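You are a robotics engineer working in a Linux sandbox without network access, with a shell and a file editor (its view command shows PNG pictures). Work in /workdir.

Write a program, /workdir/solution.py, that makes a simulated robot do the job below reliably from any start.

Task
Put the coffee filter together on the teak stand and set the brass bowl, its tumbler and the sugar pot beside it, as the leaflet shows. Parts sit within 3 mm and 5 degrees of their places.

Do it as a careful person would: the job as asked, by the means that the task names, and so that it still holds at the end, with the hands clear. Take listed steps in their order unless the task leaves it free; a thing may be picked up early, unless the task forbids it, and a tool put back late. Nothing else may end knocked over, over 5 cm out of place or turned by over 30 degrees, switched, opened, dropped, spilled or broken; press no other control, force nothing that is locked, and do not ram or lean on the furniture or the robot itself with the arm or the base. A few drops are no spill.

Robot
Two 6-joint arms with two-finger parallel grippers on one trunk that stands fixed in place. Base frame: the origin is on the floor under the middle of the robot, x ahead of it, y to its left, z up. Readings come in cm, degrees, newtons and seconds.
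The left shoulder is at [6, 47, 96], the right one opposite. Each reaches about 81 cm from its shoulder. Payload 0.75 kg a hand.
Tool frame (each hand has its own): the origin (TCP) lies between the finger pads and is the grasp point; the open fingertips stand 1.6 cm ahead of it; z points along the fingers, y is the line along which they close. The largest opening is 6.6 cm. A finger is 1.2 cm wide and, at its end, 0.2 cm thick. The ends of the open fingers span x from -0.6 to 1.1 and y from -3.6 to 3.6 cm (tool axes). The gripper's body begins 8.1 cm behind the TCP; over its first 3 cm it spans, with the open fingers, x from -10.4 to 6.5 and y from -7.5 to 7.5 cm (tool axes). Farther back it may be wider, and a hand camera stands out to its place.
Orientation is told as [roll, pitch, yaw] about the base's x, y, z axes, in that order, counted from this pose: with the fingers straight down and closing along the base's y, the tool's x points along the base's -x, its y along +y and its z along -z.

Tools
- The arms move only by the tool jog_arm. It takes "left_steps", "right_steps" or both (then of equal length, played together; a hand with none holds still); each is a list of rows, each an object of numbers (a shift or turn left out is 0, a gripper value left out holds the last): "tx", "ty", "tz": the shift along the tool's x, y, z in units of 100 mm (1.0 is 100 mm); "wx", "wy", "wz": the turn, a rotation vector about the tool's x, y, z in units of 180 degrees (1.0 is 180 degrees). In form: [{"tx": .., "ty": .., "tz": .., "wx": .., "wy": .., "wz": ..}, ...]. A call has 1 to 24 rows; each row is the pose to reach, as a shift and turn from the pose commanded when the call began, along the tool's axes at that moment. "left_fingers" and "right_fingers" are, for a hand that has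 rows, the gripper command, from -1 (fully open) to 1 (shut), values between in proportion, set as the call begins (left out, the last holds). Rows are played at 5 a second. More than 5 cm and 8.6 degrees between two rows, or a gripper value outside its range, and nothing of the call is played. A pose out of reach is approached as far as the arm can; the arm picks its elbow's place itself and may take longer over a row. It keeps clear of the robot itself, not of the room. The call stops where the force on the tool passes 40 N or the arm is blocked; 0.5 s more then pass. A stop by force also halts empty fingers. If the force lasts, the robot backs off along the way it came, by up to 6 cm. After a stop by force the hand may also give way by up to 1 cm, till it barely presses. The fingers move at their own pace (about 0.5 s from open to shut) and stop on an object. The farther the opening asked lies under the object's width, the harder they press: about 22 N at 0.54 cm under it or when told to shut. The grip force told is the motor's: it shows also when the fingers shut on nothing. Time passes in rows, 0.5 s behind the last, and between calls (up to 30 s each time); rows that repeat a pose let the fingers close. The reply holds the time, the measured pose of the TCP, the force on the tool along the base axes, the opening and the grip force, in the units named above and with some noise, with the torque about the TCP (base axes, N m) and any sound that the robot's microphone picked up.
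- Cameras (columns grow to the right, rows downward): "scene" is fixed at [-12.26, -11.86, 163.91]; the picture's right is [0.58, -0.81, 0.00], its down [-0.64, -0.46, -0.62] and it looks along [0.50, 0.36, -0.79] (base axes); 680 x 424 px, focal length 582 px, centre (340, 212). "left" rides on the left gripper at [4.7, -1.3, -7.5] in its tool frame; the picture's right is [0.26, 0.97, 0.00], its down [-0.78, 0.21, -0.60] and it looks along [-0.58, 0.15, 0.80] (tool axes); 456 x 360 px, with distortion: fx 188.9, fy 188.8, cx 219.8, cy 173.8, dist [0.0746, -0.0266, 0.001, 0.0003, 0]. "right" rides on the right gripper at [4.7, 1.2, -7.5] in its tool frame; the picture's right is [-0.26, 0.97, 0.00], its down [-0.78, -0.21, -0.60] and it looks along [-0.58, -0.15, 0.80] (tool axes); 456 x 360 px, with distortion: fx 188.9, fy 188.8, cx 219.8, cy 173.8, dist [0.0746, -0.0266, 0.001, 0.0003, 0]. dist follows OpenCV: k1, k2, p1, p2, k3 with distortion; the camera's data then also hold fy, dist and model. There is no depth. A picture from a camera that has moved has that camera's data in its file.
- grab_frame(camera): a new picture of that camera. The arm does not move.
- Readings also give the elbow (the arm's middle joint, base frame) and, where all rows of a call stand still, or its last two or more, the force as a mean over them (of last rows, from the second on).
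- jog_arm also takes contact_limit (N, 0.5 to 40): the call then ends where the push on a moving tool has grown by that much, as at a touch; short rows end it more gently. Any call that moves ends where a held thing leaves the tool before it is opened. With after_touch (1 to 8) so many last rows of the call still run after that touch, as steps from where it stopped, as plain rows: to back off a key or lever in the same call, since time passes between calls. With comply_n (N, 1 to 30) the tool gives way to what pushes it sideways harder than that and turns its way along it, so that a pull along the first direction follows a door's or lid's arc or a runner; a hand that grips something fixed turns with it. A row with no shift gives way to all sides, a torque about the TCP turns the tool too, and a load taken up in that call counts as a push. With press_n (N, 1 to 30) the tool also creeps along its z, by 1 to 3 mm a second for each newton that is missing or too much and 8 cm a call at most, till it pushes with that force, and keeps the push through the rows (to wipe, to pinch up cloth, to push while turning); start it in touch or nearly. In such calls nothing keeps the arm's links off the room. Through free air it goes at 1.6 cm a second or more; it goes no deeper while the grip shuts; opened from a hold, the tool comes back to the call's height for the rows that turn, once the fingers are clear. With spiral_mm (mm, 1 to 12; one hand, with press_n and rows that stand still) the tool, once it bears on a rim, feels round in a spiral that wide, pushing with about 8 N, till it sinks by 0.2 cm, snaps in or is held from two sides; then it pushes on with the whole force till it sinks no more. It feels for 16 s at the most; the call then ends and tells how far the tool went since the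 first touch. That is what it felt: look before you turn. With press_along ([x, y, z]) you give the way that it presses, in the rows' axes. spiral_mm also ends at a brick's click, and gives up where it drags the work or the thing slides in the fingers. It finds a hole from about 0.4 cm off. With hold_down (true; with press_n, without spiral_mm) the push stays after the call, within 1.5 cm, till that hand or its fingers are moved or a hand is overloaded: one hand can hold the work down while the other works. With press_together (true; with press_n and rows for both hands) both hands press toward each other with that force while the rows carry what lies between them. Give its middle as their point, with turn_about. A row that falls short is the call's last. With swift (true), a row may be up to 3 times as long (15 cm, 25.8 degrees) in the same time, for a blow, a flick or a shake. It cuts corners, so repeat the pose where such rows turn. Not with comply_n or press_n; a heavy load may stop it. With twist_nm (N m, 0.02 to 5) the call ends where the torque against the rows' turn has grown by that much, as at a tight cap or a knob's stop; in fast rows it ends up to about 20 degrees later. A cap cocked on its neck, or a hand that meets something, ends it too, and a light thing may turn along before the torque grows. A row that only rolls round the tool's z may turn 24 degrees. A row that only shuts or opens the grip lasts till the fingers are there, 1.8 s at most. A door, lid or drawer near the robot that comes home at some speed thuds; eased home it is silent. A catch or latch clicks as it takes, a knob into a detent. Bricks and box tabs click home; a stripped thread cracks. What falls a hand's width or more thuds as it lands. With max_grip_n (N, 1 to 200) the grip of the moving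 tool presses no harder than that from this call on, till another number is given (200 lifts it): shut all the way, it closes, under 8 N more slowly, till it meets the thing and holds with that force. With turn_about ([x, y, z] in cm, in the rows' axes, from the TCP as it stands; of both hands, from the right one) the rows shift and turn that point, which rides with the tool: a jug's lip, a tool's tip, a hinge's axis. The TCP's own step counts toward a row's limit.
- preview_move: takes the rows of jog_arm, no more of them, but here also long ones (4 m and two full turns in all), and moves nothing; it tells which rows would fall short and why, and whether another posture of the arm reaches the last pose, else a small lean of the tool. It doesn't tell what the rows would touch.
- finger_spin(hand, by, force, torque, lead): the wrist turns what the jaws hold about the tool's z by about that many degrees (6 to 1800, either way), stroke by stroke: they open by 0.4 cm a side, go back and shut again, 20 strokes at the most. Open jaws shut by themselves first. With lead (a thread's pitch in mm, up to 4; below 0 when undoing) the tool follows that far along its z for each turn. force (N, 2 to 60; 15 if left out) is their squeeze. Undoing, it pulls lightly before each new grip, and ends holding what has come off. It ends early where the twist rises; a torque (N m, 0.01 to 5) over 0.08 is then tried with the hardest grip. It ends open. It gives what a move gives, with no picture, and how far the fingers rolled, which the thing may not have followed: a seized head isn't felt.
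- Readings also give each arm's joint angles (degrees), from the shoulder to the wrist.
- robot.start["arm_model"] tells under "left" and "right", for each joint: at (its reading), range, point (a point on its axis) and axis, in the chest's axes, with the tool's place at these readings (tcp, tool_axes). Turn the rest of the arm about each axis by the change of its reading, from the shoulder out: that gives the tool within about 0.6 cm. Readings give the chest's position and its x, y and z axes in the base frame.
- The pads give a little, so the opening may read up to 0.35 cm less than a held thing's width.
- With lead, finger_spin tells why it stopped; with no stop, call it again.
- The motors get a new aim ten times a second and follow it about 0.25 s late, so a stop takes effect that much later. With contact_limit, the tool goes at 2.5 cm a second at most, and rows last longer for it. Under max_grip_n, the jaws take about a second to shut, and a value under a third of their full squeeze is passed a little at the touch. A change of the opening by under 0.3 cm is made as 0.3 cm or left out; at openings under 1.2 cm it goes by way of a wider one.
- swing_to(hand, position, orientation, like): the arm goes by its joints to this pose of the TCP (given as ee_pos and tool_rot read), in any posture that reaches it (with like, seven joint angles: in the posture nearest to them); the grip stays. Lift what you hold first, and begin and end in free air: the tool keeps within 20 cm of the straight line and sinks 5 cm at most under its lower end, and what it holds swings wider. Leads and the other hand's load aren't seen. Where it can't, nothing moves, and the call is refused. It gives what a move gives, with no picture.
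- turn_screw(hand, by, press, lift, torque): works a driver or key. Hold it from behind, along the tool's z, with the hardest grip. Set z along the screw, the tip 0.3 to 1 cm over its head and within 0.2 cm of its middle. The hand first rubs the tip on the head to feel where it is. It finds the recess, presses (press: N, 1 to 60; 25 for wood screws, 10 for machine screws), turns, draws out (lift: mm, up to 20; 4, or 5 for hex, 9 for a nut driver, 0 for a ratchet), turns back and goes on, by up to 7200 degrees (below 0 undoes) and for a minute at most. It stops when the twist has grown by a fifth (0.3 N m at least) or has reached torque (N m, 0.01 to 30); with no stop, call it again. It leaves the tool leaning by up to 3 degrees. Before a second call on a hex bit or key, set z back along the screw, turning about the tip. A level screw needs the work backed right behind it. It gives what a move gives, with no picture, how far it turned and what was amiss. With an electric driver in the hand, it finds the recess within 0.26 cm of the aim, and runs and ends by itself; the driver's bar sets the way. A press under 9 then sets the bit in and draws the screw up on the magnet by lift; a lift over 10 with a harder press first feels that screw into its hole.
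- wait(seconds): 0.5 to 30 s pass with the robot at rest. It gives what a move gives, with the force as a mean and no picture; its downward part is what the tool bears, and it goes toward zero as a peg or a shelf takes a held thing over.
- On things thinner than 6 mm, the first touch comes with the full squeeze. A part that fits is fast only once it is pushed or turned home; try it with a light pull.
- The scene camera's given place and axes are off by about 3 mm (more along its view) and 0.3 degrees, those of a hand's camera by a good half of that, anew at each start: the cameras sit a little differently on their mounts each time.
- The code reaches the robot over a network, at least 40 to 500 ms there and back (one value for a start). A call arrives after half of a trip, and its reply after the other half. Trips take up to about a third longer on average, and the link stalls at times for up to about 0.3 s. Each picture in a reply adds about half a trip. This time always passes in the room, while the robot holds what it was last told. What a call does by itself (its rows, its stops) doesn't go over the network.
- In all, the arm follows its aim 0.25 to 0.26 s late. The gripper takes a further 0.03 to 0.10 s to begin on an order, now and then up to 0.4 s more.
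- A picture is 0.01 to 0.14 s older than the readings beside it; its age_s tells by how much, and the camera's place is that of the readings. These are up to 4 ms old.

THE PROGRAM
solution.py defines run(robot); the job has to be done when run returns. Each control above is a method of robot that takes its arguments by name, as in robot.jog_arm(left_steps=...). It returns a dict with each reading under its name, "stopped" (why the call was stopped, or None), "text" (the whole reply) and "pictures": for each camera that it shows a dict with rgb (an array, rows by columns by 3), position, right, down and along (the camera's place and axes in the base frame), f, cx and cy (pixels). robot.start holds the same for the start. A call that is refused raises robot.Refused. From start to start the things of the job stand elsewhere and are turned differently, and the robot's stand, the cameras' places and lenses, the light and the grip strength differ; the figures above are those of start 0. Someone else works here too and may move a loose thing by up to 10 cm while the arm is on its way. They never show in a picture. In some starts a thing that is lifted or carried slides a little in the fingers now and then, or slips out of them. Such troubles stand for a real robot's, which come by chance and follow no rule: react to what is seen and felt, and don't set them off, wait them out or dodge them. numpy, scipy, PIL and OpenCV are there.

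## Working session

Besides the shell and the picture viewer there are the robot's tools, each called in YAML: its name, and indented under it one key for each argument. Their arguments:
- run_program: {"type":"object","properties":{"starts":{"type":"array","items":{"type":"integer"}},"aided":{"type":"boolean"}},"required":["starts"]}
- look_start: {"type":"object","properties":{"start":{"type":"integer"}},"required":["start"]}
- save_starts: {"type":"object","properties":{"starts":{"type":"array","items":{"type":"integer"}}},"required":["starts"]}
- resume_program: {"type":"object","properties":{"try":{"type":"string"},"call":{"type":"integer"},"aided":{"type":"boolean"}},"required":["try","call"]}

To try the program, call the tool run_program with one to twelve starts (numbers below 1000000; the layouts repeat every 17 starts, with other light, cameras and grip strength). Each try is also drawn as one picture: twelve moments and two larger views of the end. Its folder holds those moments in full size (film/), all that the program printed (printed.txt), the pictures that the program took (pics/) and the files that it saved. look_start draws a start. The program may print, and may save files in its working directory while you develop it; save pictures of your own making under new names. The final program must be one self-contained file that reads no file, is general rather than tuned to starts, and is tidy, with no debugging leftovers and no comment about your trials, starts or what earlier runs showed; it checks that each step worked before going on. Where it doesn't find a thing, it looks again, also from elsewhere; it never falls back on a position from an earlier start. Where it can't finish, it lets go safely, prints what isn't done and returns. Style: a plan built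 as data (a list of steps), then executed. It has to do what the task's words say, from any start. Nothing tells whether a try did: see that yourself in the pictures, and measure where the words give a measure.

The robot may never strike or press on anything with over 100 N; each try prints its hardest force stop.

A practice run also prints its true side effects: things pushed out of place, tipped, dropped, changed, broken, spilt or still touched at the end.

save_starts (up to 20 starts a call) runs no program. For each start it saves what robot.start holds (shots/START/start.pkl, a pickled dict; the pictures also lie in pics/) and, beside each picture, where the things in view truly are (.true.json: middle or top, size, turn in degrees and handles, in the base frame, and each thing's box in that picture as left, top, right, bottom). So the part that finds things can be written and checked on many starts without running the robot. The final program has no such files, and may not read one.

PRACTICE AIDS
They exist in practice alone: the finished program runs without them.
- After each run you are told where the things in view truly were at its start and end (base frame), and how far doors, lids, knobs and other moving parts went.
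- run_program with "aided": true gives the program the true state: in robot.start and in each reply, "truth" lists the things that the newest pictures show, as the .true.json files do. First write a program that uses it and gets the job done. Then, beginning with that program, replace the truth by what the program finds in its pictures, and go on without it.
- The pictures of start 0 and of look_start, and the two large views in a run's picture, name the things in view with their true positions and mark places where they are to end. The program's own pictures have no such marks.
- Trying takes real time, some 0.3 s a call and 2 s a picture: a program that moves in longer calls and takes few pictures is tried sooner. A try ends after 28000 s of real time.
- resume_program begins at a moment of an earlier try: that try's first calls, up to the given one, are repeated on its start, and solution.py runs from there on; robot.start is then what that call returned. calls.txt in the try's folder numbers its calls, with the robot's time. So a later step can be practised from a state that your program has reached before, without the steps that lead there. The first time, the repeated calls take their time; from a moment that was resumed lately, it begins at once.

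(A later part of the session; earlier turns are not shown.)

```bash
cd /workdir; cat src/7_workplace*
```

```text
# --------------------------------------------------------------------------------- workplace

class Workplace:
    """What is known of the table, and the ways of looking that keep it up to date."""
    # Viewpoints as (arm, x and y from the stand's middle, height, yaw).
    SURVEY = [(1, -7, -14, 30, 0), (1, -7, 0, 27, 20), (0, -7, 12, 30, 0), (0, -7, -4, 27, -20),
              (0, -14, 16, 31, 25), (0, 0, 8, 33, -40), (1, -14, -18, 31, -25), (1, 0, -8, 33, 40),
              (1, -19, -10, 28, 0), (0, -19, 12, 28, 0)]
    # Spreads of the pose: of the stand, which slides easily, and of parts.
    CREEP = [0.06, 0.06, 0, 0, 0, 0.15]
    STANDING = [0.4, 0.4, 0.02, 0, 0, 0]
    PERCHED = [0.3, 0.3, 0.3, 3, 3, 0]
    SEATED = [0.05, 0.05, 0.02, 0, 0, 0]
    LYING = [0.4, 0.4, 0.1, 2, 2, 5]

    def __init__(self, robot):
        self.robot = robot
        self.arms = [Arm(robot, 'left'), Arm(robot, 'right')]
        self.stand, self.space, self.working = None, None, None
        self.bodies, self.seated, self.mistakes = {}, set(), []

    def grab(self, camera):
        return Picture(self.robot.grab_frame(camera=camera)['pictures'][camera])

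    def snap(self, arm):
        """A picture from the hand, placed by the arm's estimate and with the fingers masked."""
        picture, fingers = self.grab(arm.side), Fingers(arm.opening)
        arm.forget_play()
        if arm.opening > WIDE_OPEN - 0.1 and not arm.mount_known:
            fit = EdgeFit(picture, fingers, lambda errors: inverse(arm.camera_on_tool(errors)))
            result = fit.solve(arm.errors, arm.covariance)
            if fit.match > 0.45:
                (arm.errors, arm.covariance), arm.mount_known = result, True
        for finger, side in enumerate((-1, 1)):
            for hull in fingers.hulls(side):
                picture.hide(carry(inverse(arm.camera_on_tool(arm.errors)), hull), finger)
        picture.pose = arm.camera(arm.errors)
        return picture

    def measure(self, arm, picture, parts=()):
        """Fits the load, the stand and the parts, which corrects the arm too; returns the fits."""
        bodies = [body for body in (arm.held, self.stand) if body]
        bodies += [self.bodies[part] for part in parts]
        spreads = np.concatenate([body.spread for body in bodies])
        values = np.r_[arm.errors, np.zeros(len(spreads))]
        covariance = block_diag(arm.covariance, np.diag(spreads ** 2))

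        def pose(values, body):
            if body not in bodies:
                return body.pose
            return body.moved(values[..., 30 + 6 * bodies.index(body):][..., :6])

        def view(values, body):
            if body is arm.held:
                return inverse(arm.camera_on_tool(values[..., :30])) @ pose(values, body)
            seen = inverse(arm.camera(values[..., :30]))
            if body.shape in self.seated:
                seen = seen @ pose(values, self.stand) @ inverse(self.stand.pose)
            return seen @ pose(values, body)

        fits = {}
        for body in bodies:
            blockers = [(other.shape, view(values, other))
                        for other in (arm.held, *self.bodies.values()) if other not in (None, body)]
            fit = fits[body.shape] = EdgeFit(picture, body.shape, partial(view, body=body),
                                             blockers, body if body is arm.held else None)
            result = fit.solve(values, covariance)
            if fit.match > 0.4:
                values, covariance = result
        arm.errors, arm.covariance = values[:30], covariance[:30, :30]
        picture.pose = arm.camera(arm.errors)
        for body in bodies:
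            if body is not self.stand:
                body.pose = pose(values, body)
        self.shift_stand(pose(values, self.stand))
        return fits

    def sight(self, arm, part):
        """Measures a part that should lie under the hand."""
        body = self.bodies[part]
        expected = body.place
        match = self.measure(arm, self.snap(arm), [part])[body.shape].match
        note('sight', part.name, match, body.place, tilt_of(body.pose), length(body.place - expected))
        if match < 0.42:
            self.mistakes.append(body)
        if match < 0.42 or length(body.place - expected) > 1:
            raise Trouble(f'the {part.name} is not where it was')

    def shift_stand(self, pose):
        for part in self.seated:
            self.bodies[part].pose = pose @ inverse(self.stand.pose) @ self.bodies[part].pose
        self.stand.pose = pose

    def draw_back(self, arm):
        """Brings the hand from wherever it starts to its parking place, keeping it high."""
        outward = arm.pose()[:2] - arm.shoulder[:2]
        near = arm.parking.copy()
        near[:2] = arm.shoulder[:2] + 22 * unit(outward)
        near[5] = bearing(outward) / 2
        arm.move(near, arm.parking, opening=WIDE_OPEN)

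    def go(self, arm, goal, opening=None):
        """Travels to a pose over the table, with the other arm out of the way."""
        if self.working is not arm:
            self.park()
            self.working = arm
            arm.move(arm.gate, opening=opening)
        waypoints = self.space.route(arm, goal, opening or arm.opening) if self.space else [goal]
        arm.move(*waypoints, opening=opening)

    def park(self):
        arm = self.working
        if arm:
            self.go(arm, arm.gate)
            arm.move(arm.parking)
            self.working = None

    def arm_for(self, place):
        """The arm at work if it has the place well within reach, or else the nearer one."""
        if self.working and length((place - self.working.shoulder)[:2]) < 66:
            return self.working
        return min(self.arms, key=lambda arm: length(place - arm.shoulder))

    def view(self, arm, place, height, yaw=0):
        """A picture of the place from as steeply above as the arm reaches."""
        pitches, shares = np.mgrid[10:-50:-10, 1:0.4:-0.1].T.reshape(-1, 2).T
        places = place + np.outer(1 - shares, arm.shoulder - place) * [1, 1, 0]
        poses = arm.viewpoints(places, height, pitches, yaw)
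        self.go(arm, poses[(arm.joints_for(poses)[1] > 6).argmax()], WIDE_OPEN)
        return self.snap(arm)

    def stand_in(self, picture, spread=(1, 1, 1, 3, 3, 3)):
        """The stand's pose as a picture shows it, or None."""
        best, room = (0.55, None), inverse(picture.pose)
        for _, guess in stand_guesses(picture)[:3]:
            blockers = [(part, room @ guess @ inverse(self.stand.pose) @ body.pose
                         if part in self.seated else room @ body.pose)
                        for part, body in self.bodies.items()]
            fit = EdgeFit(picture, STAND, lambda steps: room @ guess @ nudge(steps), blockers)
            step, _ = fit.solve(np.zeros(6), np.diag(spread) ** 2)
            if fit.count > 120 and fit.match > best[0]:
                best = (fit.match, guess @ nudge(step))
        return best[1]

    def find_stand(self):
        """Finds the stand with the scene camera or, failing that, with a hand's."""
        pose = self.stand_in(self.grab('scene'), [1, 1, 0, 0, 0, 3])
        for arm, (x, y) in itertools.product(self.arms, ((46, 8), (52, 0), (42, 20), (42, -12))):
            if pose is None:
                pose = self.stand_in(self.view(arm, np.array([x, y * arm.sign, TABLE + 3]), 32))
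        if pose is None:
            raise Trouble('the stand is not to be seen')
        self.stand = Body(STAND, flat_on_table(pose), self.CREEP)

    def locate(self, arm, picture):
        """Finds from the stand where a picture was taken; tells whether that worked."""
        seen = None if arm.anchored else self.stand_in(picture)
        if seen is not None:
            ends = np.array([[0, -STAND.half_width, 0], [0, STAND.half_width, 0]])
            moved = length(carry(seen, ends) - carry(self.stand.pose, ends)).max()
            if self.space and moved > 2:
                self.shift_stand(flat_on_table(seen))
            arm.anchor(self.stand.pose @ inverse(seen) @ picture.pose)
        arm.anchored = self.measure(arm, picture)[STAND].match > 0.5
        return arm.anchored

    def likeness(self, pictures, part, level):
        """How much every place looks like the part; less so where it was looked for in vain."""
        return pooled([likeness(picture, part, level) for picture in pictures]) - sum(
            0.15 * (length(TopView.grid - body.place[:2]) < 1.5)
            for body in self.mistakes if body.shape is part)

    def on_stand(self):
        """Which places of a top view lie on the stand."""
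        places = carry(inverse(self.stand.pose), TopView.points(0))
        return (np.abs(places) < STAND.corner).all(-1)

    def recognise(self, pictures, parts):
        """Places the parts where the pictures agree on them, the surest first; returns the rest."""
        on_stand = self.on_stand()
        maps = {part: np.where(on_stand, self.likeness(pictures, part, STAND.height),
                               self.likeness(pictures, part, 0)) for part in parts}
        taken = [body for part, body in self.bodies.items() if part not in parts]
        while maps:
            for (part, scores), body in itertools.product(maps.items(), taken):
                apart = 0.7 * (part.radius + body.shape.radius)
                scores[length(TopView.grid - body.place[:2]) < apart] = -1
            part = max(maps, key=lambda part: maps[part].max() - part.sure)
            if maps[part].max() < part.sure:
                break
            cell = np.unravel_index(maps.pop(part).argmax(), on_stand.shape)
            level, spread = (STAND.height, self.PERCHED) if on_stand[cell] else (0, self.STANDING)
            self.bodies[part] = Body(part, frame(TopView.points(level)[cell]), spread)
            taken = [self.bodies[part]]
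        return list(maps)

    def survey(self, parts):
        """Looks from one viewpoint after the other until all the parts are recognised."""
        pictures, missing = [], parts
        for count, (side, x, y, height, yaw) in enumerate(self.SURVEY):
            arm = self.arms[side]
            picture = self.view(arm, carry(self.stand.pose, np.array([[x, y, 3]]))[0], height, yaw)
            if self.locate(arm, picture):
                pictures.append(picture)
            if count % 2 and count > 2 and len(pictures) > 1:
                missing = self.recognise(pictures, parts)
                if not missing and all(arm.anchored for arm in self.arms):
                    break
        note('survey', len(pictures), [part.name for part in missing])
        if len(pictures) < 2:
            self.stand = None if self.space is None else self.stand
            raise Trouble('the stand is not to be seen from the hands')
        self.space = self.space or Space(self.stand, self.bodies)
        return pictures, missing

    def patches(self, pictures, part):
        """Places in the working area that have a part's colour, the likeliest first."""
        scores = pooled([patchiness(picture, part.toppled or part) for picture in pictures])
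        x, y, _ = np.moveaxis(carry(inverse(self.stand.pose), TopView.points(0)), -1, 0)
        scores[(x < Space.TABLE_EDGE + 1) | (x > 9) | (np.abs(y) > 28)] = 0
        for body in self.space.without(part).bodies.values():
            scores[length(TopView.grid - body.place[:2]) < body.shape.radius + 1] = 0
        while scores.max() > 0.1:
            cell = np.unravel_index(scores.argmax(), scores.shape)
            yield TopView.points(STAND.height * self.on_stand()[cell])[cell]
            scores[length(TopView.grid - TopView.grid[cell]) < 3.5] = 0

    def try_out(self, pictures, part, body):
        """Fits a guess at how a part rests, and tells how well that serves."""
        others = [other for other in self.space.without(part).bodies.values()
                  if length(other.place - body.place) < 15]
        fit = JointFit(pictures, body, others)
        body.pose = body.moved(fit.solve(np.zeros(6), np.diag(body.spread) ** 2, [(1, 0.3)])[0])
        if (inverse(self.stand.pose) @ [*body.middle, 1])[0] < Space.TABLE_EDGE:
            return 0
        return fit.match - 0.1 * sum(length(other.middle - body.middle) < 3
                                     for other in self.mistakes if other.shape is body.shape)

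    def find_fallen(self, pictures, part, hint, credit=0):
        """Looks for a part that may lean or lie, at a hinted place and where its colour is.

        That it stands at the hinted place gets a `credit`, if its looks already speak for that.
        """
        best, toppled = (0.45, None), part.toppled
        for place in itertools.chain([hint], itertools.islice(self.patches(pictures, part), 17)):
            guesses = [part.resting(place, tilt, heading, [1, 1, 0.5, 8, 8, 0])
                       for tilt, step in ((0, 360), (25, 60)) for heading in range(0, 360, step)]
            guesses += [toppled.resting(place, toppled.tilt, heading, [1, 1, 0.15, 1, 1, 10])
                        for heading in range(0, 360, 30) if toppled]
            scored = [(self.try_out(pictures, part, body)
                       + credit * (place is hint and body.shape is part), body) for body in guesses]
            note('  fallen?', place, ' | '.join(f'{s:.2f} t{tilt_of(b.pose):.0f} h{bearing(b.pose[:3, 2]):.0f}' for s, b in sorted(scored, key=cost_of)[:-5:-1]))
            best = max(best, *scored, key=cost_of)
            if best[0] > 0.55:
                break
        body = best[1]
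        if body:
            body.spread = self.PERCHED if body.shape is part else self.LYING
            self.bodies[part] = body
            if body.shape is toppled and toppled.tilt == 90:
                self.tell_ends_apart(pictures, part)

    def tell_ends_apart(self, pictures, part):
        """Looks at an end of a lying pot, as its outline is alike either way round."""
        body = self.bodies[part]
        arm = self.arm_for(body.place)
        pitches, yaws = np.mgrid[-45:-15:10, -120:121:10].reshape(2, -1)
        poses = arm.viewpoints(body.pivot, 16, pitches, yaws + bearing(body.place - arm.shoulder))
        facing = unit((tool_frame(poses) @ arm.mount)[:, :3, 3] - body.pivot) @ body.pose[:3, 2]
        costs = self.space.costs(arm, poses, None, 0, WIDE_OPEN, 0) - 20 * np.abs(facing)
        self.go(arm, poses[costs.argmin()], WIDE_OPEN)
        pictures = [self.snap(arm), *pictures]
        self.measure(arm, pictures[0], [part])
        note('ends', np.array([foot_evidence(picture, part, body.pose) for picture in pictures]))
        if sum(foot_evidence(picture, part, body.pose) for picture in pictures) < 0:
            body.pose = body.pose @ frame(part.height * UP, turn(np.array([180, 0, 0])))
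```

```bash
cd /workdir; cat src/8_handling.py src/9_job.py
```

```text
# ---------------------------------------------------------------------------------- handling

class Handling(Workplace):
    """Picks parts up, carries them and lets them go, checking every move."""

    def __init__(self, robot):
        super().__init__(robot)
        self.grasp, self.lifted = None, set()

    def grasp_pose(self, height):
        """The pose of the chosen grasp, so far short of the part as it was last measured."""
        _, _, part, load, yaw = self.grasp
        body = self.bodies[part]
        way = body.pose[:3, 2] if body.shape is part else UP
        return wound(tool_pose(frame(height * way) @ body.pose @ inverse(load.pose)), yaw)

    def make_room(self, grasp, sequel):
        """Sets a loose neighbour aside if that allows for a much better grasp."""
        place = self.bodies[grasp.part].place
        for other, body in self.space.without(grasp.part).bodies.items():
            if other not in self.seated and length(body.place - place) < 13:
                better = self.space.without(other).best_grasp(self.arms, grasp.part, sequel)
                if better.cost < min(grasp.cost - 15, IMPOSSIBLE):
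                    self.stand_aside(other, body.place + 8 * unit(body.place - place))
                    raise Trouble(f'the {other.name} was in the way')

    def reach_for(self, part, sequel, may_make_room=True):
        """Chooses a grasp and brings the open fingers just over the part, measuring it twice."""
        grasp = self.space.best_grasp(self.arms, part, sequel)
        if grasp.cost > 15 and may_make_room:
            self.make_room(grasp, sequel)
        if grasp.cost > IMPOSSIBLE:
            raise Trouble(f'no grasp serves for the {part.name}')
        self.grasp, arm = grasp, grasp.arm
        note('grasp', part.name, grasp.cost, arm.side, grasp.load.grip.height, self.grasp_pose(0))
        self.go(arm, self.grasp_pose(max(HOVER, grasp.load.clearance + 1)), WIDE_OPEN)
        self.sight(arm, part)
        arm.settle(self.grasp_pose(grasp.load.clearance), 0.15, 2)
        self.sight(arm, part)
        return arm

    def pick_up(self):
        _, arm, part, planned, _ = self.grasp
        arm.grip(planned.grip.gape)
        arm.settle(self.grasp_pose(planned.clearance), 0.1, 2)
        if arm.settle(self.grasp_pose(0), 0.12, 3) > 0.5:
            raise Trouble(f'the fingers did not get round the {part.name}')
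        arm.grip(0)
        if not planned.grip.fits(arm.opening):
            raise Trouble(f'the fingers did not close on the {part.name}')
        hold = inverse(arm.tool()) @ self.bodies.pop(part).pose
        hold[1, 3] = planned.place[1]
        arm.held = Load(planned.shape, planned.grip, hold)
        self.lifted.add(part)
        arm.move(raised(arm.pose(), 2.0), pace=1.0)
        self.check_load(arm)

    def check_load(self, arm, seats=()):
        """Measures how the load sits in the hand and where the hand is; returns the fits."""
        load = arm.held
        if not (arm.loaded and load.grip.fits(arm.opening)):
            raise Trouble(f'the {load.shape.name} is not properly in the hand')
        fits = self.measure(arm, self.snap(arm), seats)
        note('load', told(fits), (arm.tool() @ load.pose)[:3, 3], tilt_of(arm.tool() @ load.pose), load.place, arm.opening)
        if fits[load.shape].refuted:
            raise Trouble(f'the {load.shape.name} is not seen in the hand')
        load.match = min(load.match, fits[load.shape].match)
        return fits

    def has_slid(self, arm):
        """Looks whether the load has slid in the fingers, and if so follows it."""
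        load, before, eye = arm.held, arm.held.pose, inverse(arm.camera_on_tool(arm.errors))
        slides = load.grip.slides(load.grasped, -arm.tool()[2, :3])
        if not arm.loaded:
            raise Trouble(f'the {load.shape.name} has slipped out')
        if arm.opening < load.grip.width / 2:
            load.pose = slides[-1]
        else:
            picture, best = self.snap(arm), 0.4
            for pose in (before, *slides):
                body = Load(load.shape, load.grip, pose)
                fit = EdgeFit(picture, load.shape, lambda steps: eye @ body.moved(steps), held=body)
                step, _ = fit.solve(np.zeros(6), np.diag(body.spread) ** 2)
                if fit.match > best:
                    best, load.pose = fit.match + 0.03, body.moved(step)
                if pose is before and fit.match > 0.85 * load.match:
                    break
                note('   slide?', fit.match, fit.count, body.moved(step)[:3, 3], tilt_of(arm.tool() @ body.moved(step)))
        return length(carry(load.pose - before, load.shape.hull)).max() > 0.7

    def bring(self, arm, choose, rise):
        """Carries the load to `rise` over a pose, which it chooses anew if the load slides.

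        A load that has slid would drag, so it is looked at every few cm.
        """
        for _ in range(4):
            pose = choose(arm, arm.held)[1]
            route = self.space.route(arm, raised(pose, rise), arm.opening)
            for stop in stops([arm.pose(), *route], 3.5):
                arm.move(stop, pace=2.0)
                if self.has_slid(arm):
                    note('SLID', arm.held.place, arm.opening)
                    break
            else:
                return pose
        raise Trouble(f'the {arm.held.shape.name} keeps sliding')

    def let_go(self):
        """Opens the fingers a little and draws them back, clear of the part."""
        _, arm, part, planned, _ = self.grasp
        if arm.loaded:
            self.bodies[part] = Body(part, frame((arm.tool() @ arm.held.pose)[:3, 3]), self.PERCHED)
        arm.grip(max(planned.grip.slack, arm.opening))
        arm.held = self.grasp = None
        back = np.r_[-arm.tool()[:3, 2], 0, 0, 0]
        arm.move(arm.pose() + back * planned.clearance / max(back[2], 0.6), pace=1.5)

    def set_down(self, arm, near):
        """Lowers the load onto a free spot near a place, as upright as its hold allows."""
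        self.has_slid(arm)
        pose = self.bring(arm, partial(self.space.best_spot, near), HEADROOM)
        note('aside', pose, tilt_of(tool_frame(pose) @ arm.held.pose))
        arm.lower(pose, HEADROOM)

    def stand_aside(self, part, near, may_make_room=False):
        """Picks up a part, which may lie, and stands it near a place."""
        arm = self.reach_for(part, partial(self.space.without(part).best_spot, near), may_make_room)
        self.pick_up()
        self.set_down(arm, near)
        self.let_go()

    def free_hand(self):
        """Sets down what is still in the hand, and draws the fingers back."""
        if self.grasp:
            arm = self.grasp.arm
            for _ in range(2):
                with suppress(Trouble):
                    if arm.loaded:
                        self.set_down(arm, arm.pose()[:3])
                    break
            self.let_go()


# --------------------------------------------------------------------------------------- job

class Job(Handling):
    """Carries out a plan, looking round anew and trying again after every setback."""
    SETBACKS = 8
    # From the middle of a seat, where a part is tried until it goes in, and how near it must end.
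    TRIALS = [(np.zeros(3), 0.16), *((trial, 0.25) for trial in (0 * UP, *ring(0.15, 0, 4)[:-1]))]
    TOLERANCE = 0.27

    def __init__(self, robot, plan):
        super().__init__(robot)
        self.plan = plan

    def undone(self):
        return [step for step in self.plan if step.part not in self.seated]

    def marks(self, step):
        """Where the part's foot belongs by the stand, and where by its seat."""
        y = STAND.recesses[step.recess][0]
        marks = carry(self.stand.pose, np.array([[0, y, step.level]] * 2))
        if step.seat:
            marks[1, :2] = self.bodies[step.seat].place[:2]
        return marks

    def goal(self, step):
        return self.marks(step).mean(0)

    def rise(self, step):
        """How far above its goal a part is first held: a seat's rim is given a wide berth."""
        if step.seat:
            return self.bodies[step.seat].place[2] + step.seat.height + 3 - self.goal(step)[2]
        return step.depth + HEADROOM

    def fits_seat(self, step, pose, tolerance):
        off = pose[:3, 3] - self.marks(step)
        if length(off[0]) < 2: note('   off', off[0], off[1], tilt_of(pose))
        return (abs(off[0, 2]) < max(0.28, 0.16 * step.depth) and tilt_of(pose) < 3.5
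                and length(off[:, :2]).max() < tolerance)

    def approve(self, arm, step):
        """Counts a part that was just sighted as seated if it is.

        The line of sight to its rim is surer than how far off the rim is, which the seat tells.
        """
        part, body, level = step.part, self.bodies[step.part], self.goal(step)[2]
        rim = body.place + part.rings[0][1] * body.pose[:3, 2]
        sight, foot = rim - arm.camera(arm.errors)[:3, 3], rim - part.rings[0][1] * UP
        foot[:2] += sight[:2] * (level - foot[2]) / sight[2]
        if self.fits_seat(step, frame(foot, body.pose[:3, :3]), self.TOLERANCE):
            self.bodies[part] = Body(part, frame(np.r_[foot[:2], level]), self.SEATED)
            self.seated.add(part)
        return part in self.seated

    def seating(self, step, arm, load):
        """The lowest cost of seating a load, and the pose for that."""
        return self.space.without(step.part).best_pose(
            arm, load.pose, self.goal(step), self.rise(step), load.grip.slack, 0.5)

    def sure_seating(self, step, arm, load):
        cost, pose = self.seating(step, arm, load)
        if cost > IMPOSSIBLE or tilt_of(inverse(load.grasped) @ load.pose) > 15:
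            raise Trouble(f'the {step.part.name} cannot be seated as it is held')
        return cost, pose

    def check_over_seat(self, arm, step):
        """Measures the load and its seat in one picture, and tells the load's frame."""
        if self.check_load(arm, [step.seat] if step.seat else [])[STAND].refuted:
            raise Trouble('the stand is not where it was')
        return arm.tool() @ arm.held.pose

    def put_down(self, arm, step):
        """Carries the load to its seat and lowers it, trying round the middle till it goes in."""
        def over(offset):
            return holding_poses(arm.held.pose, self.goal(step) + offset, yaw)

        yaw = self.bring(arm, partial(self.sure_seating, step), self.rise(step))[5]
        self.check_over_seat(arm, step)
        drift, start = np.zeros(3), step.depth + 0.35
        for trial, tolerance in self.TRIALS:
            aim = trial * bool(step.depth) - drift
            arm.settle(over(aim + start * UP), 0.15, 2, arm.held.place)
            self.check_over_seat(arm, step)
            arm.settle(over(aim + start * UP), 0.06, 6, arm.held.place)
            arm.lower(over(aim), start)
            now = self.check_over_seat(arm, step)
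            note('seat', aim)
            if self.fits_seat(step, now, tolerance):
                return
            miss = now[:3, 3] - self.goal(step)
            arm.move(raised(arm.pose(), start - miss[2]), pace=0.5)
            drift = 0.5 * np.clip(miss - aim, -0.2, 0.2) * [1, 1, 0]
        raise Trouble(f'the {step.part.name} does not go into its seat')

    def place(self, step):
        """One step of the plan."""
        if step.part not in self.bodies:
            raise Trouble(f'the {step.part.name} is not to be seen')
        if self.bodies[step.part].shape is not step.part:
            self.stand_aside(step.part, self.bodies[step.part].place, may_make_room=True)
            raise Trouble(f'the {step.part.name} had to be stood up')
        arm = self.reach_for(step.part, partial(self.seating, step))
        if not self.approve(arm, step):
            self.pick_up()
            self.put_down(arm, step)
            self.let_go()
            self.sight(arm, step.part)
            if not self.approve(arm, step):
                raise Trouble(f'the {step.part.name} does not sit right')

    def view_goal(self, step):
        """A picture from straight over a step's goal, and the arm that took it."""
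        arm = self.arm_for(self.goal(step))
        picture = self.view(arm, self.goal(step) + step.part.height * UP, 25)
        self.locate(arm, picture)
        return arm, picture

    def found_at_goal(self, step):
        """Looks for a part at its goal, seated or not."""
        part, (arm, picture) = step.part, self.view_goal(step)
        near = length(TopView.grid - self.goal(step)[:2]) < 1.5
        scores = np.where(near, self.likeness([picture], part, step.level), -1)
        note('inspect', part.name, arm.anchored, scores.max())
        if not arm.anchored or scores.max() < 0.75 * part.sure:
            return False
        cell = np.unravel_index(scores.argmax(), scores.shape)
        self.bodies[part] = Body(part, frame(TopView.points(step.level)[cell]), self.PERCHED)
        if self.measure(arm, picture, [part])[part].match < 0.5:
            del self.bodies[part]
        return part in self.bodies

    def review(self):
        """Looks at the topmost seated part in each recess; tells whether all are still there."""
        before = len(self.seated)
        for recess in reversed(STAND.recesses):
            for step in reversed(self.plan):
                if step.recess == recess and step.part in self.seated:
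                    if not self.measure(*self.view_goal(step), [step.part])[step.part].refuted:
                        break
                    self.seated.remove(step.part)
        return len(self.seated) == before

    def look_round(self):
        """Finds out how everything stands, at the start and after a setback."""
        self.free_hand()
        if self.stand is None:
            for arm in self.arms[::-1]:
                self.draw_back(arm)
            self.working = None
            self.find_stand()
        for arm in self.arms:
            arm.doubt()
        step = self.undone()[0]
        if step.part in self.lifted:
            if self.found_at_goal(step):
                return
            self.review()
        pictures, missing = self.survey([step.part for step in self.undone()])
        if step.part in missing:
            self.find_fallen(pictures, step.part, self.goal(step))
        elif step.part in self.lifted:
            self.find_fallen(pictures, step.part, self.bodies[step.part].place, credit=0.2)

    def carry_out(self):
        setbacks, unsure = Counter(), True
        while self.undone() and max(setbacks.values(), default=0) < self.SETBACKS:
            try:
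                if unsure:
                    self.look_round()
                unsure = False
                self.place(self.undone()[0])
                if not self.undone() and not self.review():
                    raise Trouble('a part is no longer in its place')
            except (Trouble, self.robot.Refused) as trouble:
                print(f'Setback: {trouble}')
                note('SETBACK', trouble)
                setbacks[len(self.undone())] += 1
                unsure = True
        try:
            self.free_hand()
            self.park()
        except (Trouble, self.robot.Refused) as trouble:
            print(f'The hand could not be drawn clear: {trouble}')
        undone = ', '.join(step.part.name for step in self.undone())
        print(f'Not done: {undone}' if undone else 'All parts are in their places.')


def run(robot):
    Job(robot, PLAN).carry_out()
```

```bash
cd /workdir; cat src/6_planning.py; cat dev/x5.py; cat dev/ia.py
```

```text
# ---------------------------------------------------------------------------------- planning

Grasp = namedtuple('Grasp', 'cost arm part load yaw')

IMPOSSIBLE = 100
cost_of = operator.itemgetter(0)

HAND = np.array([[x, y, -9.7, 1.7] for x in (-1.4, 1.4) for y in (-6, -3, 0, 3, 6)]
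                + [[4.8, y, -8.9, 1.9] for y in (-1.3, 1.3)]
                + [[-8.3, 0, -10.8, 2.4], [-7.5, 0, -13, 2.4], [-4.5, 0, -12, 2.4],
                   [0, 0, -13.5, 4], [0, 0, -17, 3.5], [0, 0, -20, 3.5]])
FINGER = np.array([[0.3, 0.1, 1.2, 0.5], [0.3, 0.4, -0.2, 0.75], [0.4, 0.8, -1.8, 1.1],
                   [0.4, 1.1, -3.5, 1.5], [0.7, 1.4, -5.8, 2.1]])


def planned_hold(part, grip, lean, side):
    """The part's frame in the tool's when it is gripped with this lean, on this side."""
    axes = tool_frame([0, 0, 0, -side * grip.roll, lean, 0])[:3, :3]
    contact = grip.height * UP
    if grip.kind == 'wall':
        lip = part.radius - grip.width / 2 - 0.11 * grip.depth
        contact += side * lip * unit(axes[:, 1] * [1, 1, 0]) - [0.4 * grip.depth * axes[0, 2], 0, 0]
    return inverse(frame(contact - axes @ grip.contact, axes))


def holding_poses(hold, place, yaws):
    """Tool poses at these yaws that have the held part upright with its foot on the place."""
    pose = tool_pose(inverse(hold))
    yaws = np.asarray(yaws, float)
    poses = np.zeros(yaws.shape + (6,)) + pose
    poses[..., :3] = place + turn((yaws - pose[5])[..., None] * UP) @ pose[:3]
    poses[..., 5] = yaws
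    return poses


class Space:
    """The room that the hand has among the parts.

    The leaflet and tall kitchen things stand behind and to the left of the working area, so the
    hand keeps within that area or above them, as far as it can.  The area and the table's near
    edge are told in the stand's frame.
    """
    TALL, PLATFORM_TOP, PLATFORM_FRONT = 28.0, 83.0, 23.0
    TABLE_EDGE = -20.0

    def __init__(self, stand, bodies):
        self.stand, self.bodies = stand, bodies
        places = np.array([body.place for body in (stand, *bodies.values())])
        places = carry(inverse(stand.pose), places)
        (front, right, _), (back, left, _) = places.min(0), places.max(0)
        self.back = STAND.half_depth + 2.5
        self.left = max(left + 3, STAND.half_width + 10)
        self.front = min(front, -12) - 5
        grid = np.mgrid[max(front - 2, self.TABLE_EDGE + 4):back:7j, right:self.left - 2.5:17j, :1]
        self.spots = carry(stand.pose, grid.reshape(3, -1).T)

    def without(self, part):
        """The room as it will be once a part is picked up."""
        space = copy.copy(self)
        space.bodies = {other: body for other, body in self.bodies.items() if other is not part}
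        return space

    def judge(self, arm, poses, opening, touching=None, load=None):
        """For each pose: room to the joint limits, gap to things, and overhang out of the area.

        The fingers may touch what stands at the place `touching`.  A `load` needs less room below
        than beside it, so that it is carried low.
        """
        joints, room = arm.joints_for(poses)
        tools, pivots = tool_frame(poses), arm.chain(joints)[1]
        balls = np.vstack([(FINGER + [0, opening / 2, 0, 0]) * [1, side, 1, 1] for side in (-1, 1)]
                          + [HAND])
        forearm = np.moveaxis(np.linspace(pivots[..., 4, :], pivots[..., 2, :], 7)[1:], 0, -2)
        hull = carry(load.pose, load.shape.hull) if load else np.zeros((0, 3))
        centres = np.concatenate([carry(tools, balls[:, :3]), forearm,
                                  carry(tools, hull) + (2 - HEADROOM) * UP], -2)
        radii = np.r_[balls[:, 3], np.full(6, 3.0), np.zeros(len(hull))]
        local = carry(inverse(self.stand.pose), centres)
        x, y, z = np.moveaxis(local, -1, 0)
        gaps = [z, length(np.maximum(0, np.abs(local) - STAND.corner)),
                (centres[..., ::2] - [self.PLATFORM_FRONT, self.PLATFORM_TOP]).max(-1)]
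        for body in self.bodies.values():
            gaps.append(body.distance(centres))
            if touching is not None and length((body.place - touching)[:2]) < 1.5:
                gaps[-1][..., :2 * len(FINGER)] = 9
        gaps = np.min(gaps, 0)
        if touching is not None:
            gaps[..., :2 * len(FINGER)] += 0.5
        beyond = np.maximum(x - self.back, np.minimum(y - self.left, x - self.front))
        overhang = np.minimum(beyond, self.TALL - z) + radii
        return room, (gaps - radii).min(-1), np.maximum(0, overhang.max(-1))

    def costs(self, arm, poses, place, rise, opening, squareness):
        """How awkward it is to work at a place in each pose and up to `rise` above it."""
        column = raised(poses, np.linspace([0], [rise], 3))
        room, gap, overhang = self.judge(arm, column, opening, place)
        room, gap, overhang = room.min(0), gap.min(0), overhang.max(0)
        askew = poses[:, 5] - bearing(self.stand.pose[:3, 0])
        slant = 180 - tilt_of(tool_frame(poses))
        return (IMPOSSIBLE * ((room < 3) | (gap < -0.25)) + 0.1 * np.maximum(0, 12 - room)
                + 25 * (gap < 0.1) + 2 * np.maximum(0, 1.5 - gap) ** 2
                + 2 * overhang * (1 + overhang)
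                + squareness * (askew / 45) ** 2 + (slant / 35) ** 2)

    def best_pose(self, arm, hold, place, rise, opening, squareness):
        """The lowest cost of holding something upright at a place, and the pose for that."""
        poses = holding_poses(hold, place, bearing(place - arm.shoulder) + np.arange(-120, 121, 10))
        costs = self.costs(arm, poses, place, rise, opening, squareness)
        return costs.min(), poses[costs.argmin()]

    def best_grasp(self, arms, part, sequel):
        """The cheapest grasp, where `sequel` tells the cost of going on with an arm and a load."""
        body, grasps = self.bodies[part], []
        spins = frame(np.zeros(3), turn(np.outer(np.arange(0, 360, 10), UP)))
        for arm, (rank, grip) in itertools.product(arms, enumerate(body.shape.grips)):
            outward = bearing(body.place - arm.shoulder)
            for lean, side in itertools.product(body.shape.leans(grip), grip.sides):
                holds = planned_hold(body.shape, grip, lean, side) @ spins
                poses = wound(tool_pose(body.pose @ inverse(holds)), outward)
                costs = rank + self.costs(arm, poses, body.place, HOVER, grip.gape, 0.1)
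                load, cost = Load(body.shape, grip, holds[costs.argmin()]), costs.min()
                if cost < IMPOSSIBLE:
                    cost += sequel(arm, load)[0]
                grasps.append(Grasp(cost, arm, part, load, poses[costs.argmin(), 5]))
        return min(grasps, key=cost_of)

    def free_spots(self, shape, near):
        """Costs and places, among those where the parts first stood, with room for a shape."""
        beyond = np.abs(carry(inverse(self.stand.pose), self.spots)) - STAND.corner
        gaps = [length(np.maximum(0, beyond)), self.spots[:, 0] - self.PLATFORM_FRONT]
        gaps += [body.distance(self.spots + 2.5 * UP) for body in self.bodies.values()]
        gaps = np.min(gaps, 0) - shape.radius
        costs = 0.08 * length(self.spots - near) + np.maximum(0, 2.5 - gaps) ** 2
        roomy = gaps >= min(0.5, gaps.max())
        return sorted(zip(costs[roomy], self.spots[roomy]), key=cost_of)[:6]

    def best_spot(self, near, arm, load):
        """The lowest cost of standing a load on a free spot near a place, and the pose for that.

        It may be left leaning, but better so little that it falls upright by itself.
        """
        shape, lean = load.shape, 180 - tilt_of(load.pose)
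        axis = unit(np.cross(UP, load.pose[2, :3]))
        steep = np.degrees(np.arctan(shape.profile[0, 0] / shape.height))
        best = (np.inf, None)
        for tilt in np.arange(max(0, lean - 65), lean + 5, 7.5):
            level = load.pose @ inverse(shape.tipped(tilt, axis))
            risk = min((tilt / steep) ** 4, 20)
            for extra, spot in self.free_spots(shape, near):
                if risk + extra < best[0]:
                    cost, pose = self.best_pose(arm, level, spot, HEADROOM, load.grip.slack, 0)
                    best = min(best, (cost + risk + extra, pose), key=cost_of)
        return best

    def route(self, arm, goal, opening):
        """Waypoints to a pose, as low and as direct as the things on the way allow.

        To reach high, the hand may have to come nearer to the shoulder, or to give up its slant.
        """
        ends = np.array([arm.pose(), goal])
        _, gaps, overhangs = self.judge(arm, ends, opening, load=arm.held)
        floor, options = ends[:, 2].max(), []
        for height in np.arange(floor, max(floor, 111) + 0.1, 1.5):
            for inward, slant in ((0, 1), (4, 1), (9, 1), (4, 0), (16, 0)):
                tops = ends * [1, 1, 0, slant, slant, 1]
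                tops[:, :2] -= inward * unit(ends[:, :2] - arm.shoulder[:2])
                tops[:, 2] = height
                poses = spaced([ends[0], *tops, goal], 2)
                room, gap, overhang = self.judge(arm, poses, opening, load=arm.held)
                needed = (gaps + 0.4 * length(poses[:, None, :2] - ends[:, :2])).min(1).clip(max=2)
                fault = (IMPOSSIBLE * (room.min() < 2) + 5 * max(0, (needed - gap).max() - 0.2)
                         + 3 * max(0, overhang.max() - overhangs.max() - 0.2)
                         + 10 * (arm.loaded and not slant))
                if fault == 0:
                    return [*tops, goal]
                options.append((fault + 0.01 * (height + inward), [*tops, goal]))
        return min(options, key=cost_of)[1]



_NAMES=dict(zip([s.part for s in PLAN],['empty lower pot','upper coffee pot','coffee plunger','filter lid','brass bowl','brass tumbler','sugar pot']))
def _truth(log,name):
    for n,k,r in reversed(log.calls):
        for t in r.get('truth') or []:
            if t['name']==name: return t
class _Drop(Job):
    """Practice only: opens the fingers once per part somewhere on its way, to try the recovery."""
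    def bring(self,arm,choose,rise):
        part=self.grasp.part
        if part in self.todo and self.grasp.load.shape is part and part is self.undone()[0].part:
            self.todo.remove(part)
            way=spaced([arm.pose(),*self.space.route(arm,raised(choose(arm,arm.held)[1],rise),arm.opening)],2.5)
            k=self.rng.integers(1,int(len(way)*.8)); arm.move(*way[:k+1])
            if self.rng.random()<self.tip and part is not BOWL:
                with suppress(Trouble):
                    p=arm.pose(); p[2]+=1; p[4]+=55 if part not in (LID,PLUNGER) else 70; arm.move(p,pace=2)
            t0=_truth(self.robot,_NAMES[part])
            with suppress(Trouble): arm.grip(min(6.6,arm.opening+2.5))
            with suppress(Trouble): arm.move(raised(arm.pose(),3))
            arm.grip(0); self.robot.wait(seconds=2); t=_truth(self.robot,_NAMES[part]); S=self.stand.place
            print('DROP',len(self.robot.calls),part.name,np.round(t0['centre']-S,1),'->',np.round(t['centre']-S,1),t['tilt'])
        return super().bring(arm,choose,rise)
def _run(robot):
    job=_Drop(robot,PLAN); job.rng=np.random.default_rng(int(robot.start['pictures']['scene']['rgb'].sum())); job.tip=.15
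    job.todo=[s.part for s in PLAN if job.rng.random()<.45]
    job.carry_out()
from fl import *
import lib
for f in sorted(glob.glob('/workdir/dev/fallen/*.pkl')):
    job,pics,part,centre,t=case(f); job.tell_ends_apart=lambda *a:None; job.bodies.pop(part,None); L=[]
    lib.note=lambda *a:L.append(a)
    missing=job.recognise(pics,[part]); step=[s for s in PLAN if s.part is part][0]
    if missing: job.find_fallen(pics,part,job.goal(step))
    else: job.find_fallen(pics,part,job.bodies[part].place,0.2)
    b=job.bodies.get(part)
    print(f[20:-4],part.name,'true tilt',t['tilt'],(centre-job.stand.place)[:2],'missing' if missing else 'RECOGNISED',len(L),'->',b and (round(tilt_of(b.pose)),round(length(b.middle-centre),1)),'' if missing else L[0][2][:32],flush=True)
```

```bash
cd /workdir; cat src/2_things.py; cat dev/fl.py
```

```text
# ------------------------------------------------------------------------------------ things

class Shape:
    """Something that can be fitted to a picture; eyes and points are told in its own frame.

    Even in poor light it matches by at least `faintest` where it truly is.
    """
    faintest = 0.4

    def edges(self, eye, held):
        """Pairs of a polyline and a sign: 1 if it is brighter to its left, -1 if darker, or 0."""
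        raise NotImplementedError

    def hides(self, points, eye, margin):
        return np.zeros(len(points), bool)


class Stand(Shape):
    name, faintest = 'teak stand', 0.3
    corner = half_depth, half_width, height = 5.0, 14.0, 1.8
    recesses = {'left': (9.6, 3.1), 'middle': (0.0, 3.58), 'right': (-9.6, 2.78)}

    def edges(self, eye, held):
        corners = np.array([[-1, -1, 1], [1, -1, 1], [1, 1, 1], [-1, 1, 1]]) * self.corner
        sides = [(np.linspace(start, end, int(2.2 * length(end - start))), 1)
                 for start, end in zip(corners, np.roll(corners, -1, 0))]
        return sides + [(ring(radius, self.height - 0.05, 60, (0, y)), -1)
                        for y, radius in self.recesses.values()]


class Grip:
    """How a part is held: by its outside, knob or wall, which is `width` wide, at a height on
    the part and `depth` behind the fingertips, the hand leaning by no more than `lean`.

    Fingers that are rolled by `roll` touch a wall under its lip too.
    """
    PLAY = {'outside': [0.25, 0.04, 0.25, 0.4, 2, 0.4], 'knob': [0.2, 0.05, 0.2, 1.2, 2, 1.2],
            'wall': [0.25, 0.15, 0.25, 3, 3, 2]}

    def __init__(self, kind, width, height, depth=FINGERTIP, roll=0, lean=40):
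        self.kind, self.width, self.height = kind, width, height
        self.depth, self.roll, self.lean = depth, roll, lean
        self.contact, self.play = np.array([0.28, 0, FINGERTIP - depth]), self.PLAY[kind]
        lip, self.sides = (depth / 4, (-1, 1)) if kind == 'wall' else (0, (0,))
        self.gape, self.slack = np.minimum(width + lip + np.array([2.0, 1.1]), WIDE_OPEN)

    def fits(self, opening):
        return -min(0.4, self.width / 2) < opening - self.width < 0.4

    def slides(self, hold, down):
        """The frames that a part may pass through on its way out of the fingers.

        A pinched wall swings round as its lip nears the fingertips, until it hangs by the lip.
        """
        down = unit(down * [1, 0, 1])
        if self.kind != 'wall':
            return frame(np.outer(np.arange(0.7, 3.6, 0.7), down)) @ hold
        left = np.r_[np.arange(self.depth - 0.7, 1, -0.7), 0.8, 0.45, 0.25, 0.12, 0.02]
        swing = np.degrees(np.arctan(0.45 / left) - np.arctan(0.45 / self.depth))
        swing = turn(np.outer(swing, np.cross([0, np.sign(hold[1, 3]), 0], down)))
        lips = self.contact + np.outer(self.depth - left, down)
        return frame(lips, swing) @ frame(-self.contact) @ hold

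    def before_fingers(self, points, side):
        """For points of a part held on this side of the TCP: which finger can't hide them."""
        if self.kind == 'wall':
            return np.tile([side > 0, side < 0], (len(points), 1))
        return np.tile((points[:, 2:] > self.height) | (self.kind == 'outside'), 2)


class Turned(Shape):
    """A round shape whose `profile` lists (radius, height), with its grips, the best first."""

    def __init__(self, name, colour, grips, profile):
        self.name, self.colour, self.grips = name, colour, grips
        self.profile = np.array(profile, float)
        self.radius, self.height = self.profile.max(0)
        self.hull = np.vstack([ring(radius, z, 8) for radius, z in profile])
        self.middle = self.height / 2 * UP

    def distance(self, points):
        """How far points are from the cylinder around it."""
        x, y, z = np.moveaxis(points - self.middle, -1, 0)
        return np.hypot(np.maximum(0, np.hypot(x, y) - self.radius),
                        np.maximum(0, np.abs(z) - self.height / 2))

    def tipped(self, tilt, axis):
        """Its frame when it is tilted about a level axis and just touches the level 0."""
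        cos, sin = np.cos(np.radians(tilt)), np.sin(np.radians(tilt))
        return frame(UP * (self.profile @ [sin, -cos]).max(), turn(tilt * np.asarray(axis)))

    def resting(self, place, tilt, heading, spread):
        """It as a body that rests with its middle over a place, tilted towards a heading."""
        pose = self.tipped(tilt, turn(heading * UP)[:, 1])
        middle = carry(pose, self.middle[None])[0]
        return Body(self, frame(place - middle * [1, 1, 0]) @ pose, spread, place + middle * UP)


class Part(Turned):
    """An upright part, which is recognised where its likeness is at least `sure`.

    `rings` lists (radius, height, bead, sign), where a bead is the radius of a rolled edge,
    negative for its inner outline; `held_rings` show instead where it mirrors the fingers.  One
    sees in down to `floor`.  `lying` tells the tilt at which it comes to rest if it falls over,
    and how it is gripped then.
    """

    def __init__(self, name, colour, sure, grips, profile, rings, held_rings=None, floor=np.inf,
                 lying=None):
        super().__init__(name, colour, grips, profile)
        self.sure, self.floor = sure, floor
        self.rings, self.held_rings = rings, held_rings or rings
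        self.toppled = lying and Toppled(self, *lying)
        self.discs = np.vstack([np.linspace(low, high, 2 + int(high[1] - low[1]))
                                for low, high in zip(profile, profile[1:])])

    def leans(self, grip):
        """The angles between its axis and the fingers that may serve for a grip."""
        return range(10, -grip.lean - 1, -5)

    def clearance(self, grip):
        """How far the hand must rise from a grip to be clear of the part."""
        return self.height - grip.height + grip.depth + 0.8

    def edges(self, eye, held):
        lines = []
        for radius, z, bead, sign in self.held_rings if held else self.rings:
            line = ring(radius, z, int(12 + 22 * radius))
            outward = np.cross(np.cross(UP, line), eye - line)
            lines.append((line + bead * unit(outward), sign))
        return lines

    def hides(self, points, eye, margin):
        radius, z = self.discs.T
        rise = eye[2] - points[:, 2:]
        share = (z - points[:, 2:]) / np.where(np.abs(rise) < 1e-6, 1e-6, rise)
        crossing = points[:, None, :2] + share[..., None] * (eye - points)[:, None, :2]
        beyond = length(crossing) - radius
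        between = (z > points[:, 2:] + 0.3) & (share > 0) & (share < 1)
        looks_in = (points[:, 2] > self.floor) & ~(between & (beyond > -0.3)).any(1)
        return (between & (beyond < margin)).any(1) & ~looks_in


class Toppled(Turned):
    """A part that has fallen over, and shows its outline and the near halves of its rims."""

    def __init__(self, part, tilt, grip):
        super().__init__(part.name, 'brass' if part.colour == 'brass' else 'steel', [grip],
                         part.profile)
        self.tilt = tilt

    def leans(self, grip):
        return np.outer([-1, 1], self.tilt + np.arange(-60, 11, 10)).ravel()

    def clearance(self, grip):
        return grip.width / 2 + grip.depth + 0.8

    def edges(self, eye, held):
        lines = [ring(radius, z, int(6 + 15 * radius)) for radius, z in self.profile]
        for low, high in zip(self.profile, self.profile[1:]):
            (radius, z), (flare, rise) = low, high - low
            if rise > 0.5:
                wall = np.linspace(low, high, int(3 * rise) + 3)[1:]
                cos = np.clip((radius + flare / rise * (eye[2] - z)) / length(eye[:2]), -1, 1)
                for angle in np.arctan2(eye[1], eye[0]) + np.arccos(cos) * np.array([-1, 1]):
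                    lines.append(wall[:, [0, 0, 1]] * [np.cos(angle), np.sin(angle), 1])
        return [(line, 0) for line in lines]

    def hides(self, points, eye, margin):
        rays = points + np.multiply.outer(np.geomspace(0.1, 10, 40), unit(eye - points))
        radius = np.interp(rays[..., 2], *self.profile.T[::-1], left=-1, right=-1)
        return (length(rays[..., :2]) < radius + margin).any(0)


class Fingers(Shape):
    """The two fingers at an opening, in the tool's frame."""
    outline = np.array([[[1.9, 2.225, -3.4], [0.845, 0.263, 1.6]],
                        [[0.8, 0.024, 1.6], [-0.2, 0.024, 1.6]],
                        [[-0.103, 0.012, 1.6], [-2.555, 0.664, -5.4]],
                        [[0.027, 0.254, -0.8], [-1.445, 0.645, -5.0]]])
    blade = np.array([[0.82, 0, 1.6], [0.85, 0.26, 1.6], [-0.15, 0, 1.6], [-0.15, 0.26, 1.6],
                      [2.2, 0.6, -5], [2.25, 2.85, -5], [-2.7, 0.7, -5.8], [-2.7, 2.9, -5.8]])
    root = np.array([[x, y, z] for y in (0, 2.9) for x, z in (
        (2.3, -4.4), (2.9, -5.2), (2.9, -6.2), (-1.3, -5.8), (-1.3, -8.5), (2, -8))])

    def __init__(self, opening):
        self.opening = opening

    def on_side(self, points, side):
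        return (points + [0, self.opening / 2, 0]) * [1, side, 1]

    def edges(self, eye, held):
        return [(np.linspace(*self.on_side(edge, side), count)[2:-1], -side) for side in (-1, 1)
                for edge, count in zip(self.outline, (30, 16, 30, 20))]

    def hulls(self, side):
        return [self.on_side(hull, side) for hull in (self.blade, self.root)]


class Body:
    """A shape at a pose that is known to within a spread of shifts, and of turns about a pivot."""

    def __init__(self, shape, pose, spread, pivot=None):
        self.shape, self.pose, self.spread, self.pivot = shape, pose, spread, pivot

    @property
    def place(self):
        return self.pose[:3, 3]

    @property
    def middle(self):
        return carry(self.pose, self.shape.middle[None])[0]

    def distance(self, points):
        return self.shape.distance(carry(inverse(self.pose), points))

    def moved(self, step):
        pivot = self.place if self.pivot is None else self.pivot
        return frame(pivot) @ nudge(step) @ frame(-pivot) @ self.pose


class Load(Body):
    """A part in the hand, in the tool's frame; `match` tells how well it showed there at first."""

    def __init__(self, shape, grip, hold):
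        super().__init__(shape, hold, grip.play, grip.contact)
        self.grip, self.grasped, self.match = grip, hold, 1.0
        self.clearance = shape.clearance(grip)


STAND = Stand()
LOWER_POT = Part('lower pot', 'steel', 0.6,
                 [Grip('outside', 5.8, 3.4, lean=25), Grip('outside', 5.8, 4.6)],
                 profile=[(2.9, 0), (2.9, 6.0)],
                 rings=[(2.82, 5.92, 0.06, 1), (2.67, 5.92, -0.06, -1), (2.88, 0.08, 0, 1)],
                 lying=(90, Grip('outside', 5.6, 3.0)))
UPPER_POT = Part('upper pot', 'dark', 0.6,
                 [Grip('outside', 5.8, 4.6, lean=25), Grip('outside', 5.8, 5.8)],
                 profile=[(2.5, 0), (2.5, 1.0), (2.9, 1.01), (2.9, 7.2)],
                 rings=[(2.79, 7.15, 0.06, 1), (2.63, 7.15, -0.06, -1)], floor=2.5,
                 lying=(90, Grip('outside', 5.6, 4.0)))
PLUNGER = Part('plunger', 'steel', 0.8, [Grip('knob', 1.2, 3.4, depth=1.1)],
               profile=[(2.45, 0), (2.45, 0.25), (0.2, 0.26), (0.2, 2.8), (0.6, 2.81), (0.6, 3.95)],
               rings=[(2.41, 0.25, 0.05, 1), (0.5, 3.75, 0.17, 0)],
               held_rings=[(2.41, 0.25, 0.05, 1), (0.56, 3.95, 0, 1)],
               lying=(117, Grip('knob', 1.2, 3.4, depth=0.35)))
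LID = Part('lid', 'steel', 0.7, [Grip('knob', 1.7, 2.2, depth=0.5)],
           profile=[(3.17, 0), (3.1, 1.15), (0.85, 1.5), (0.85, 2.7)],
           rings=[(3.0, 1.23, 0.05, 1), (3.07, 0.33, 0.08, 1)],
           lying=(145, Grip('outside', 6.3, 0.5, depth=0.6)))
BOWL = Part('brass bowl', 'brass', 0.6, [Grip('wall', 0.55, 3.9, depth=2.55, roll=14, lean=30)],
            profile=[(3.35, 0), (3.95, 3.8), (4.4, 3.81), (4.4, 4.0)],
            rings=[(4.4, 4.0, 0, 1), (3.86, 3.97, 0, 0), (3.4, 0.1, 0, 0)])
TUMBLER = Part('brass tumbler', 'brass', 0.6, [Grip('wall', 0.5, 7.3, depth=3.1, roll=6, lean=15),
                                               Grip('wall', 0.55, 7.3, depth=2.1, roll=12)],
               profile=[(2.05, 0), (2.8, 7.2), (3.2, 7.21), (3.2, 7.4)],
               rings=[(3.2, 7.4, 0, 1), (2.73, 7.38, 0, 0), (2.05, 0.04, 0, 0)],
               lying=(81, Grip('outside', 4.7, 4.3)))
SUGAR_POT = Part('sugar pot', 'white', 0.8, [Grip('outside', 5.2, 2.8)],
                 profile=[(2.6, 0), (2.6, 4.2)],
                 rings=[(2.48, 4.19, 0.1, 1), (2.58, 0.15, 0, 1)],
                 lying=(90, Grip('outside', 5.0, 2.3)))

# Each step sets a part into a recess of the stand, or onto the `seat` that stands in that recess.
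# Its foot ends `level` above the table and is guided for the last `depth` of the way down.
Step = namedtuple('Step', 'part recess seat level depth')
PLAN = [Step(LOWER_POT, 'left', None, level=1.0, depth=0.8),
        Step(UPPER_POT, 'left', LOWER_POT, level=6.0, depth=1.0),
        Step(PLUNGER, 'left', UPPER_POT, level=9.0, depth=4.2),
        Step(LID, 'left', UPPER_POT, level=12.25, depth=0.95),
        Step(BOWL, 'middle', None, level=1.0, depth=0.8),
        Step(TUMBLER, 'middle', BOWL, level=1.4, depth=0.0),
        Step(SUGAR_POT, 'right', None, level=1.0, depth=0.8)]


from off import *
BY={p.name:p for p in PARTS}
def case(f):
    C=pickle.load(open(f,'rb')); job=Job(Fake(0),PLAN); job.stand=Body(STAND,C['stand'],job.CREEP)
    job.bodies={BY[n]:Body(BY[n],p,job.STANDING) for n,p in C['bodies'].items() if n not in C['missing']}
    job.seated={BY[n] for n in C['seated']}
    full=layout(int(C['start'].split('start')[1])%17); job.space=full.space; job.space.stand=job.stand; job.space.bodies=job.bodies
    pics=[]
    for d in C['pictures']:
        p=Picture.__new__(Picture); vars(p).update(d); p.rgb=p.rgb.astype(np.float32); p.tone=cv2.GaussianBlur(np.sqrt(p.rgb+4),(0,0),.6); pics.append(p)
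    part=BY[C['bad'][0]]; t=C['truth'][NAMES[part]]
    centre=np.array(t['centre'])+np.r_[job.stand.place[:2]-full.stand.place[:2],0]
    return job,pics,part,centre,t
```

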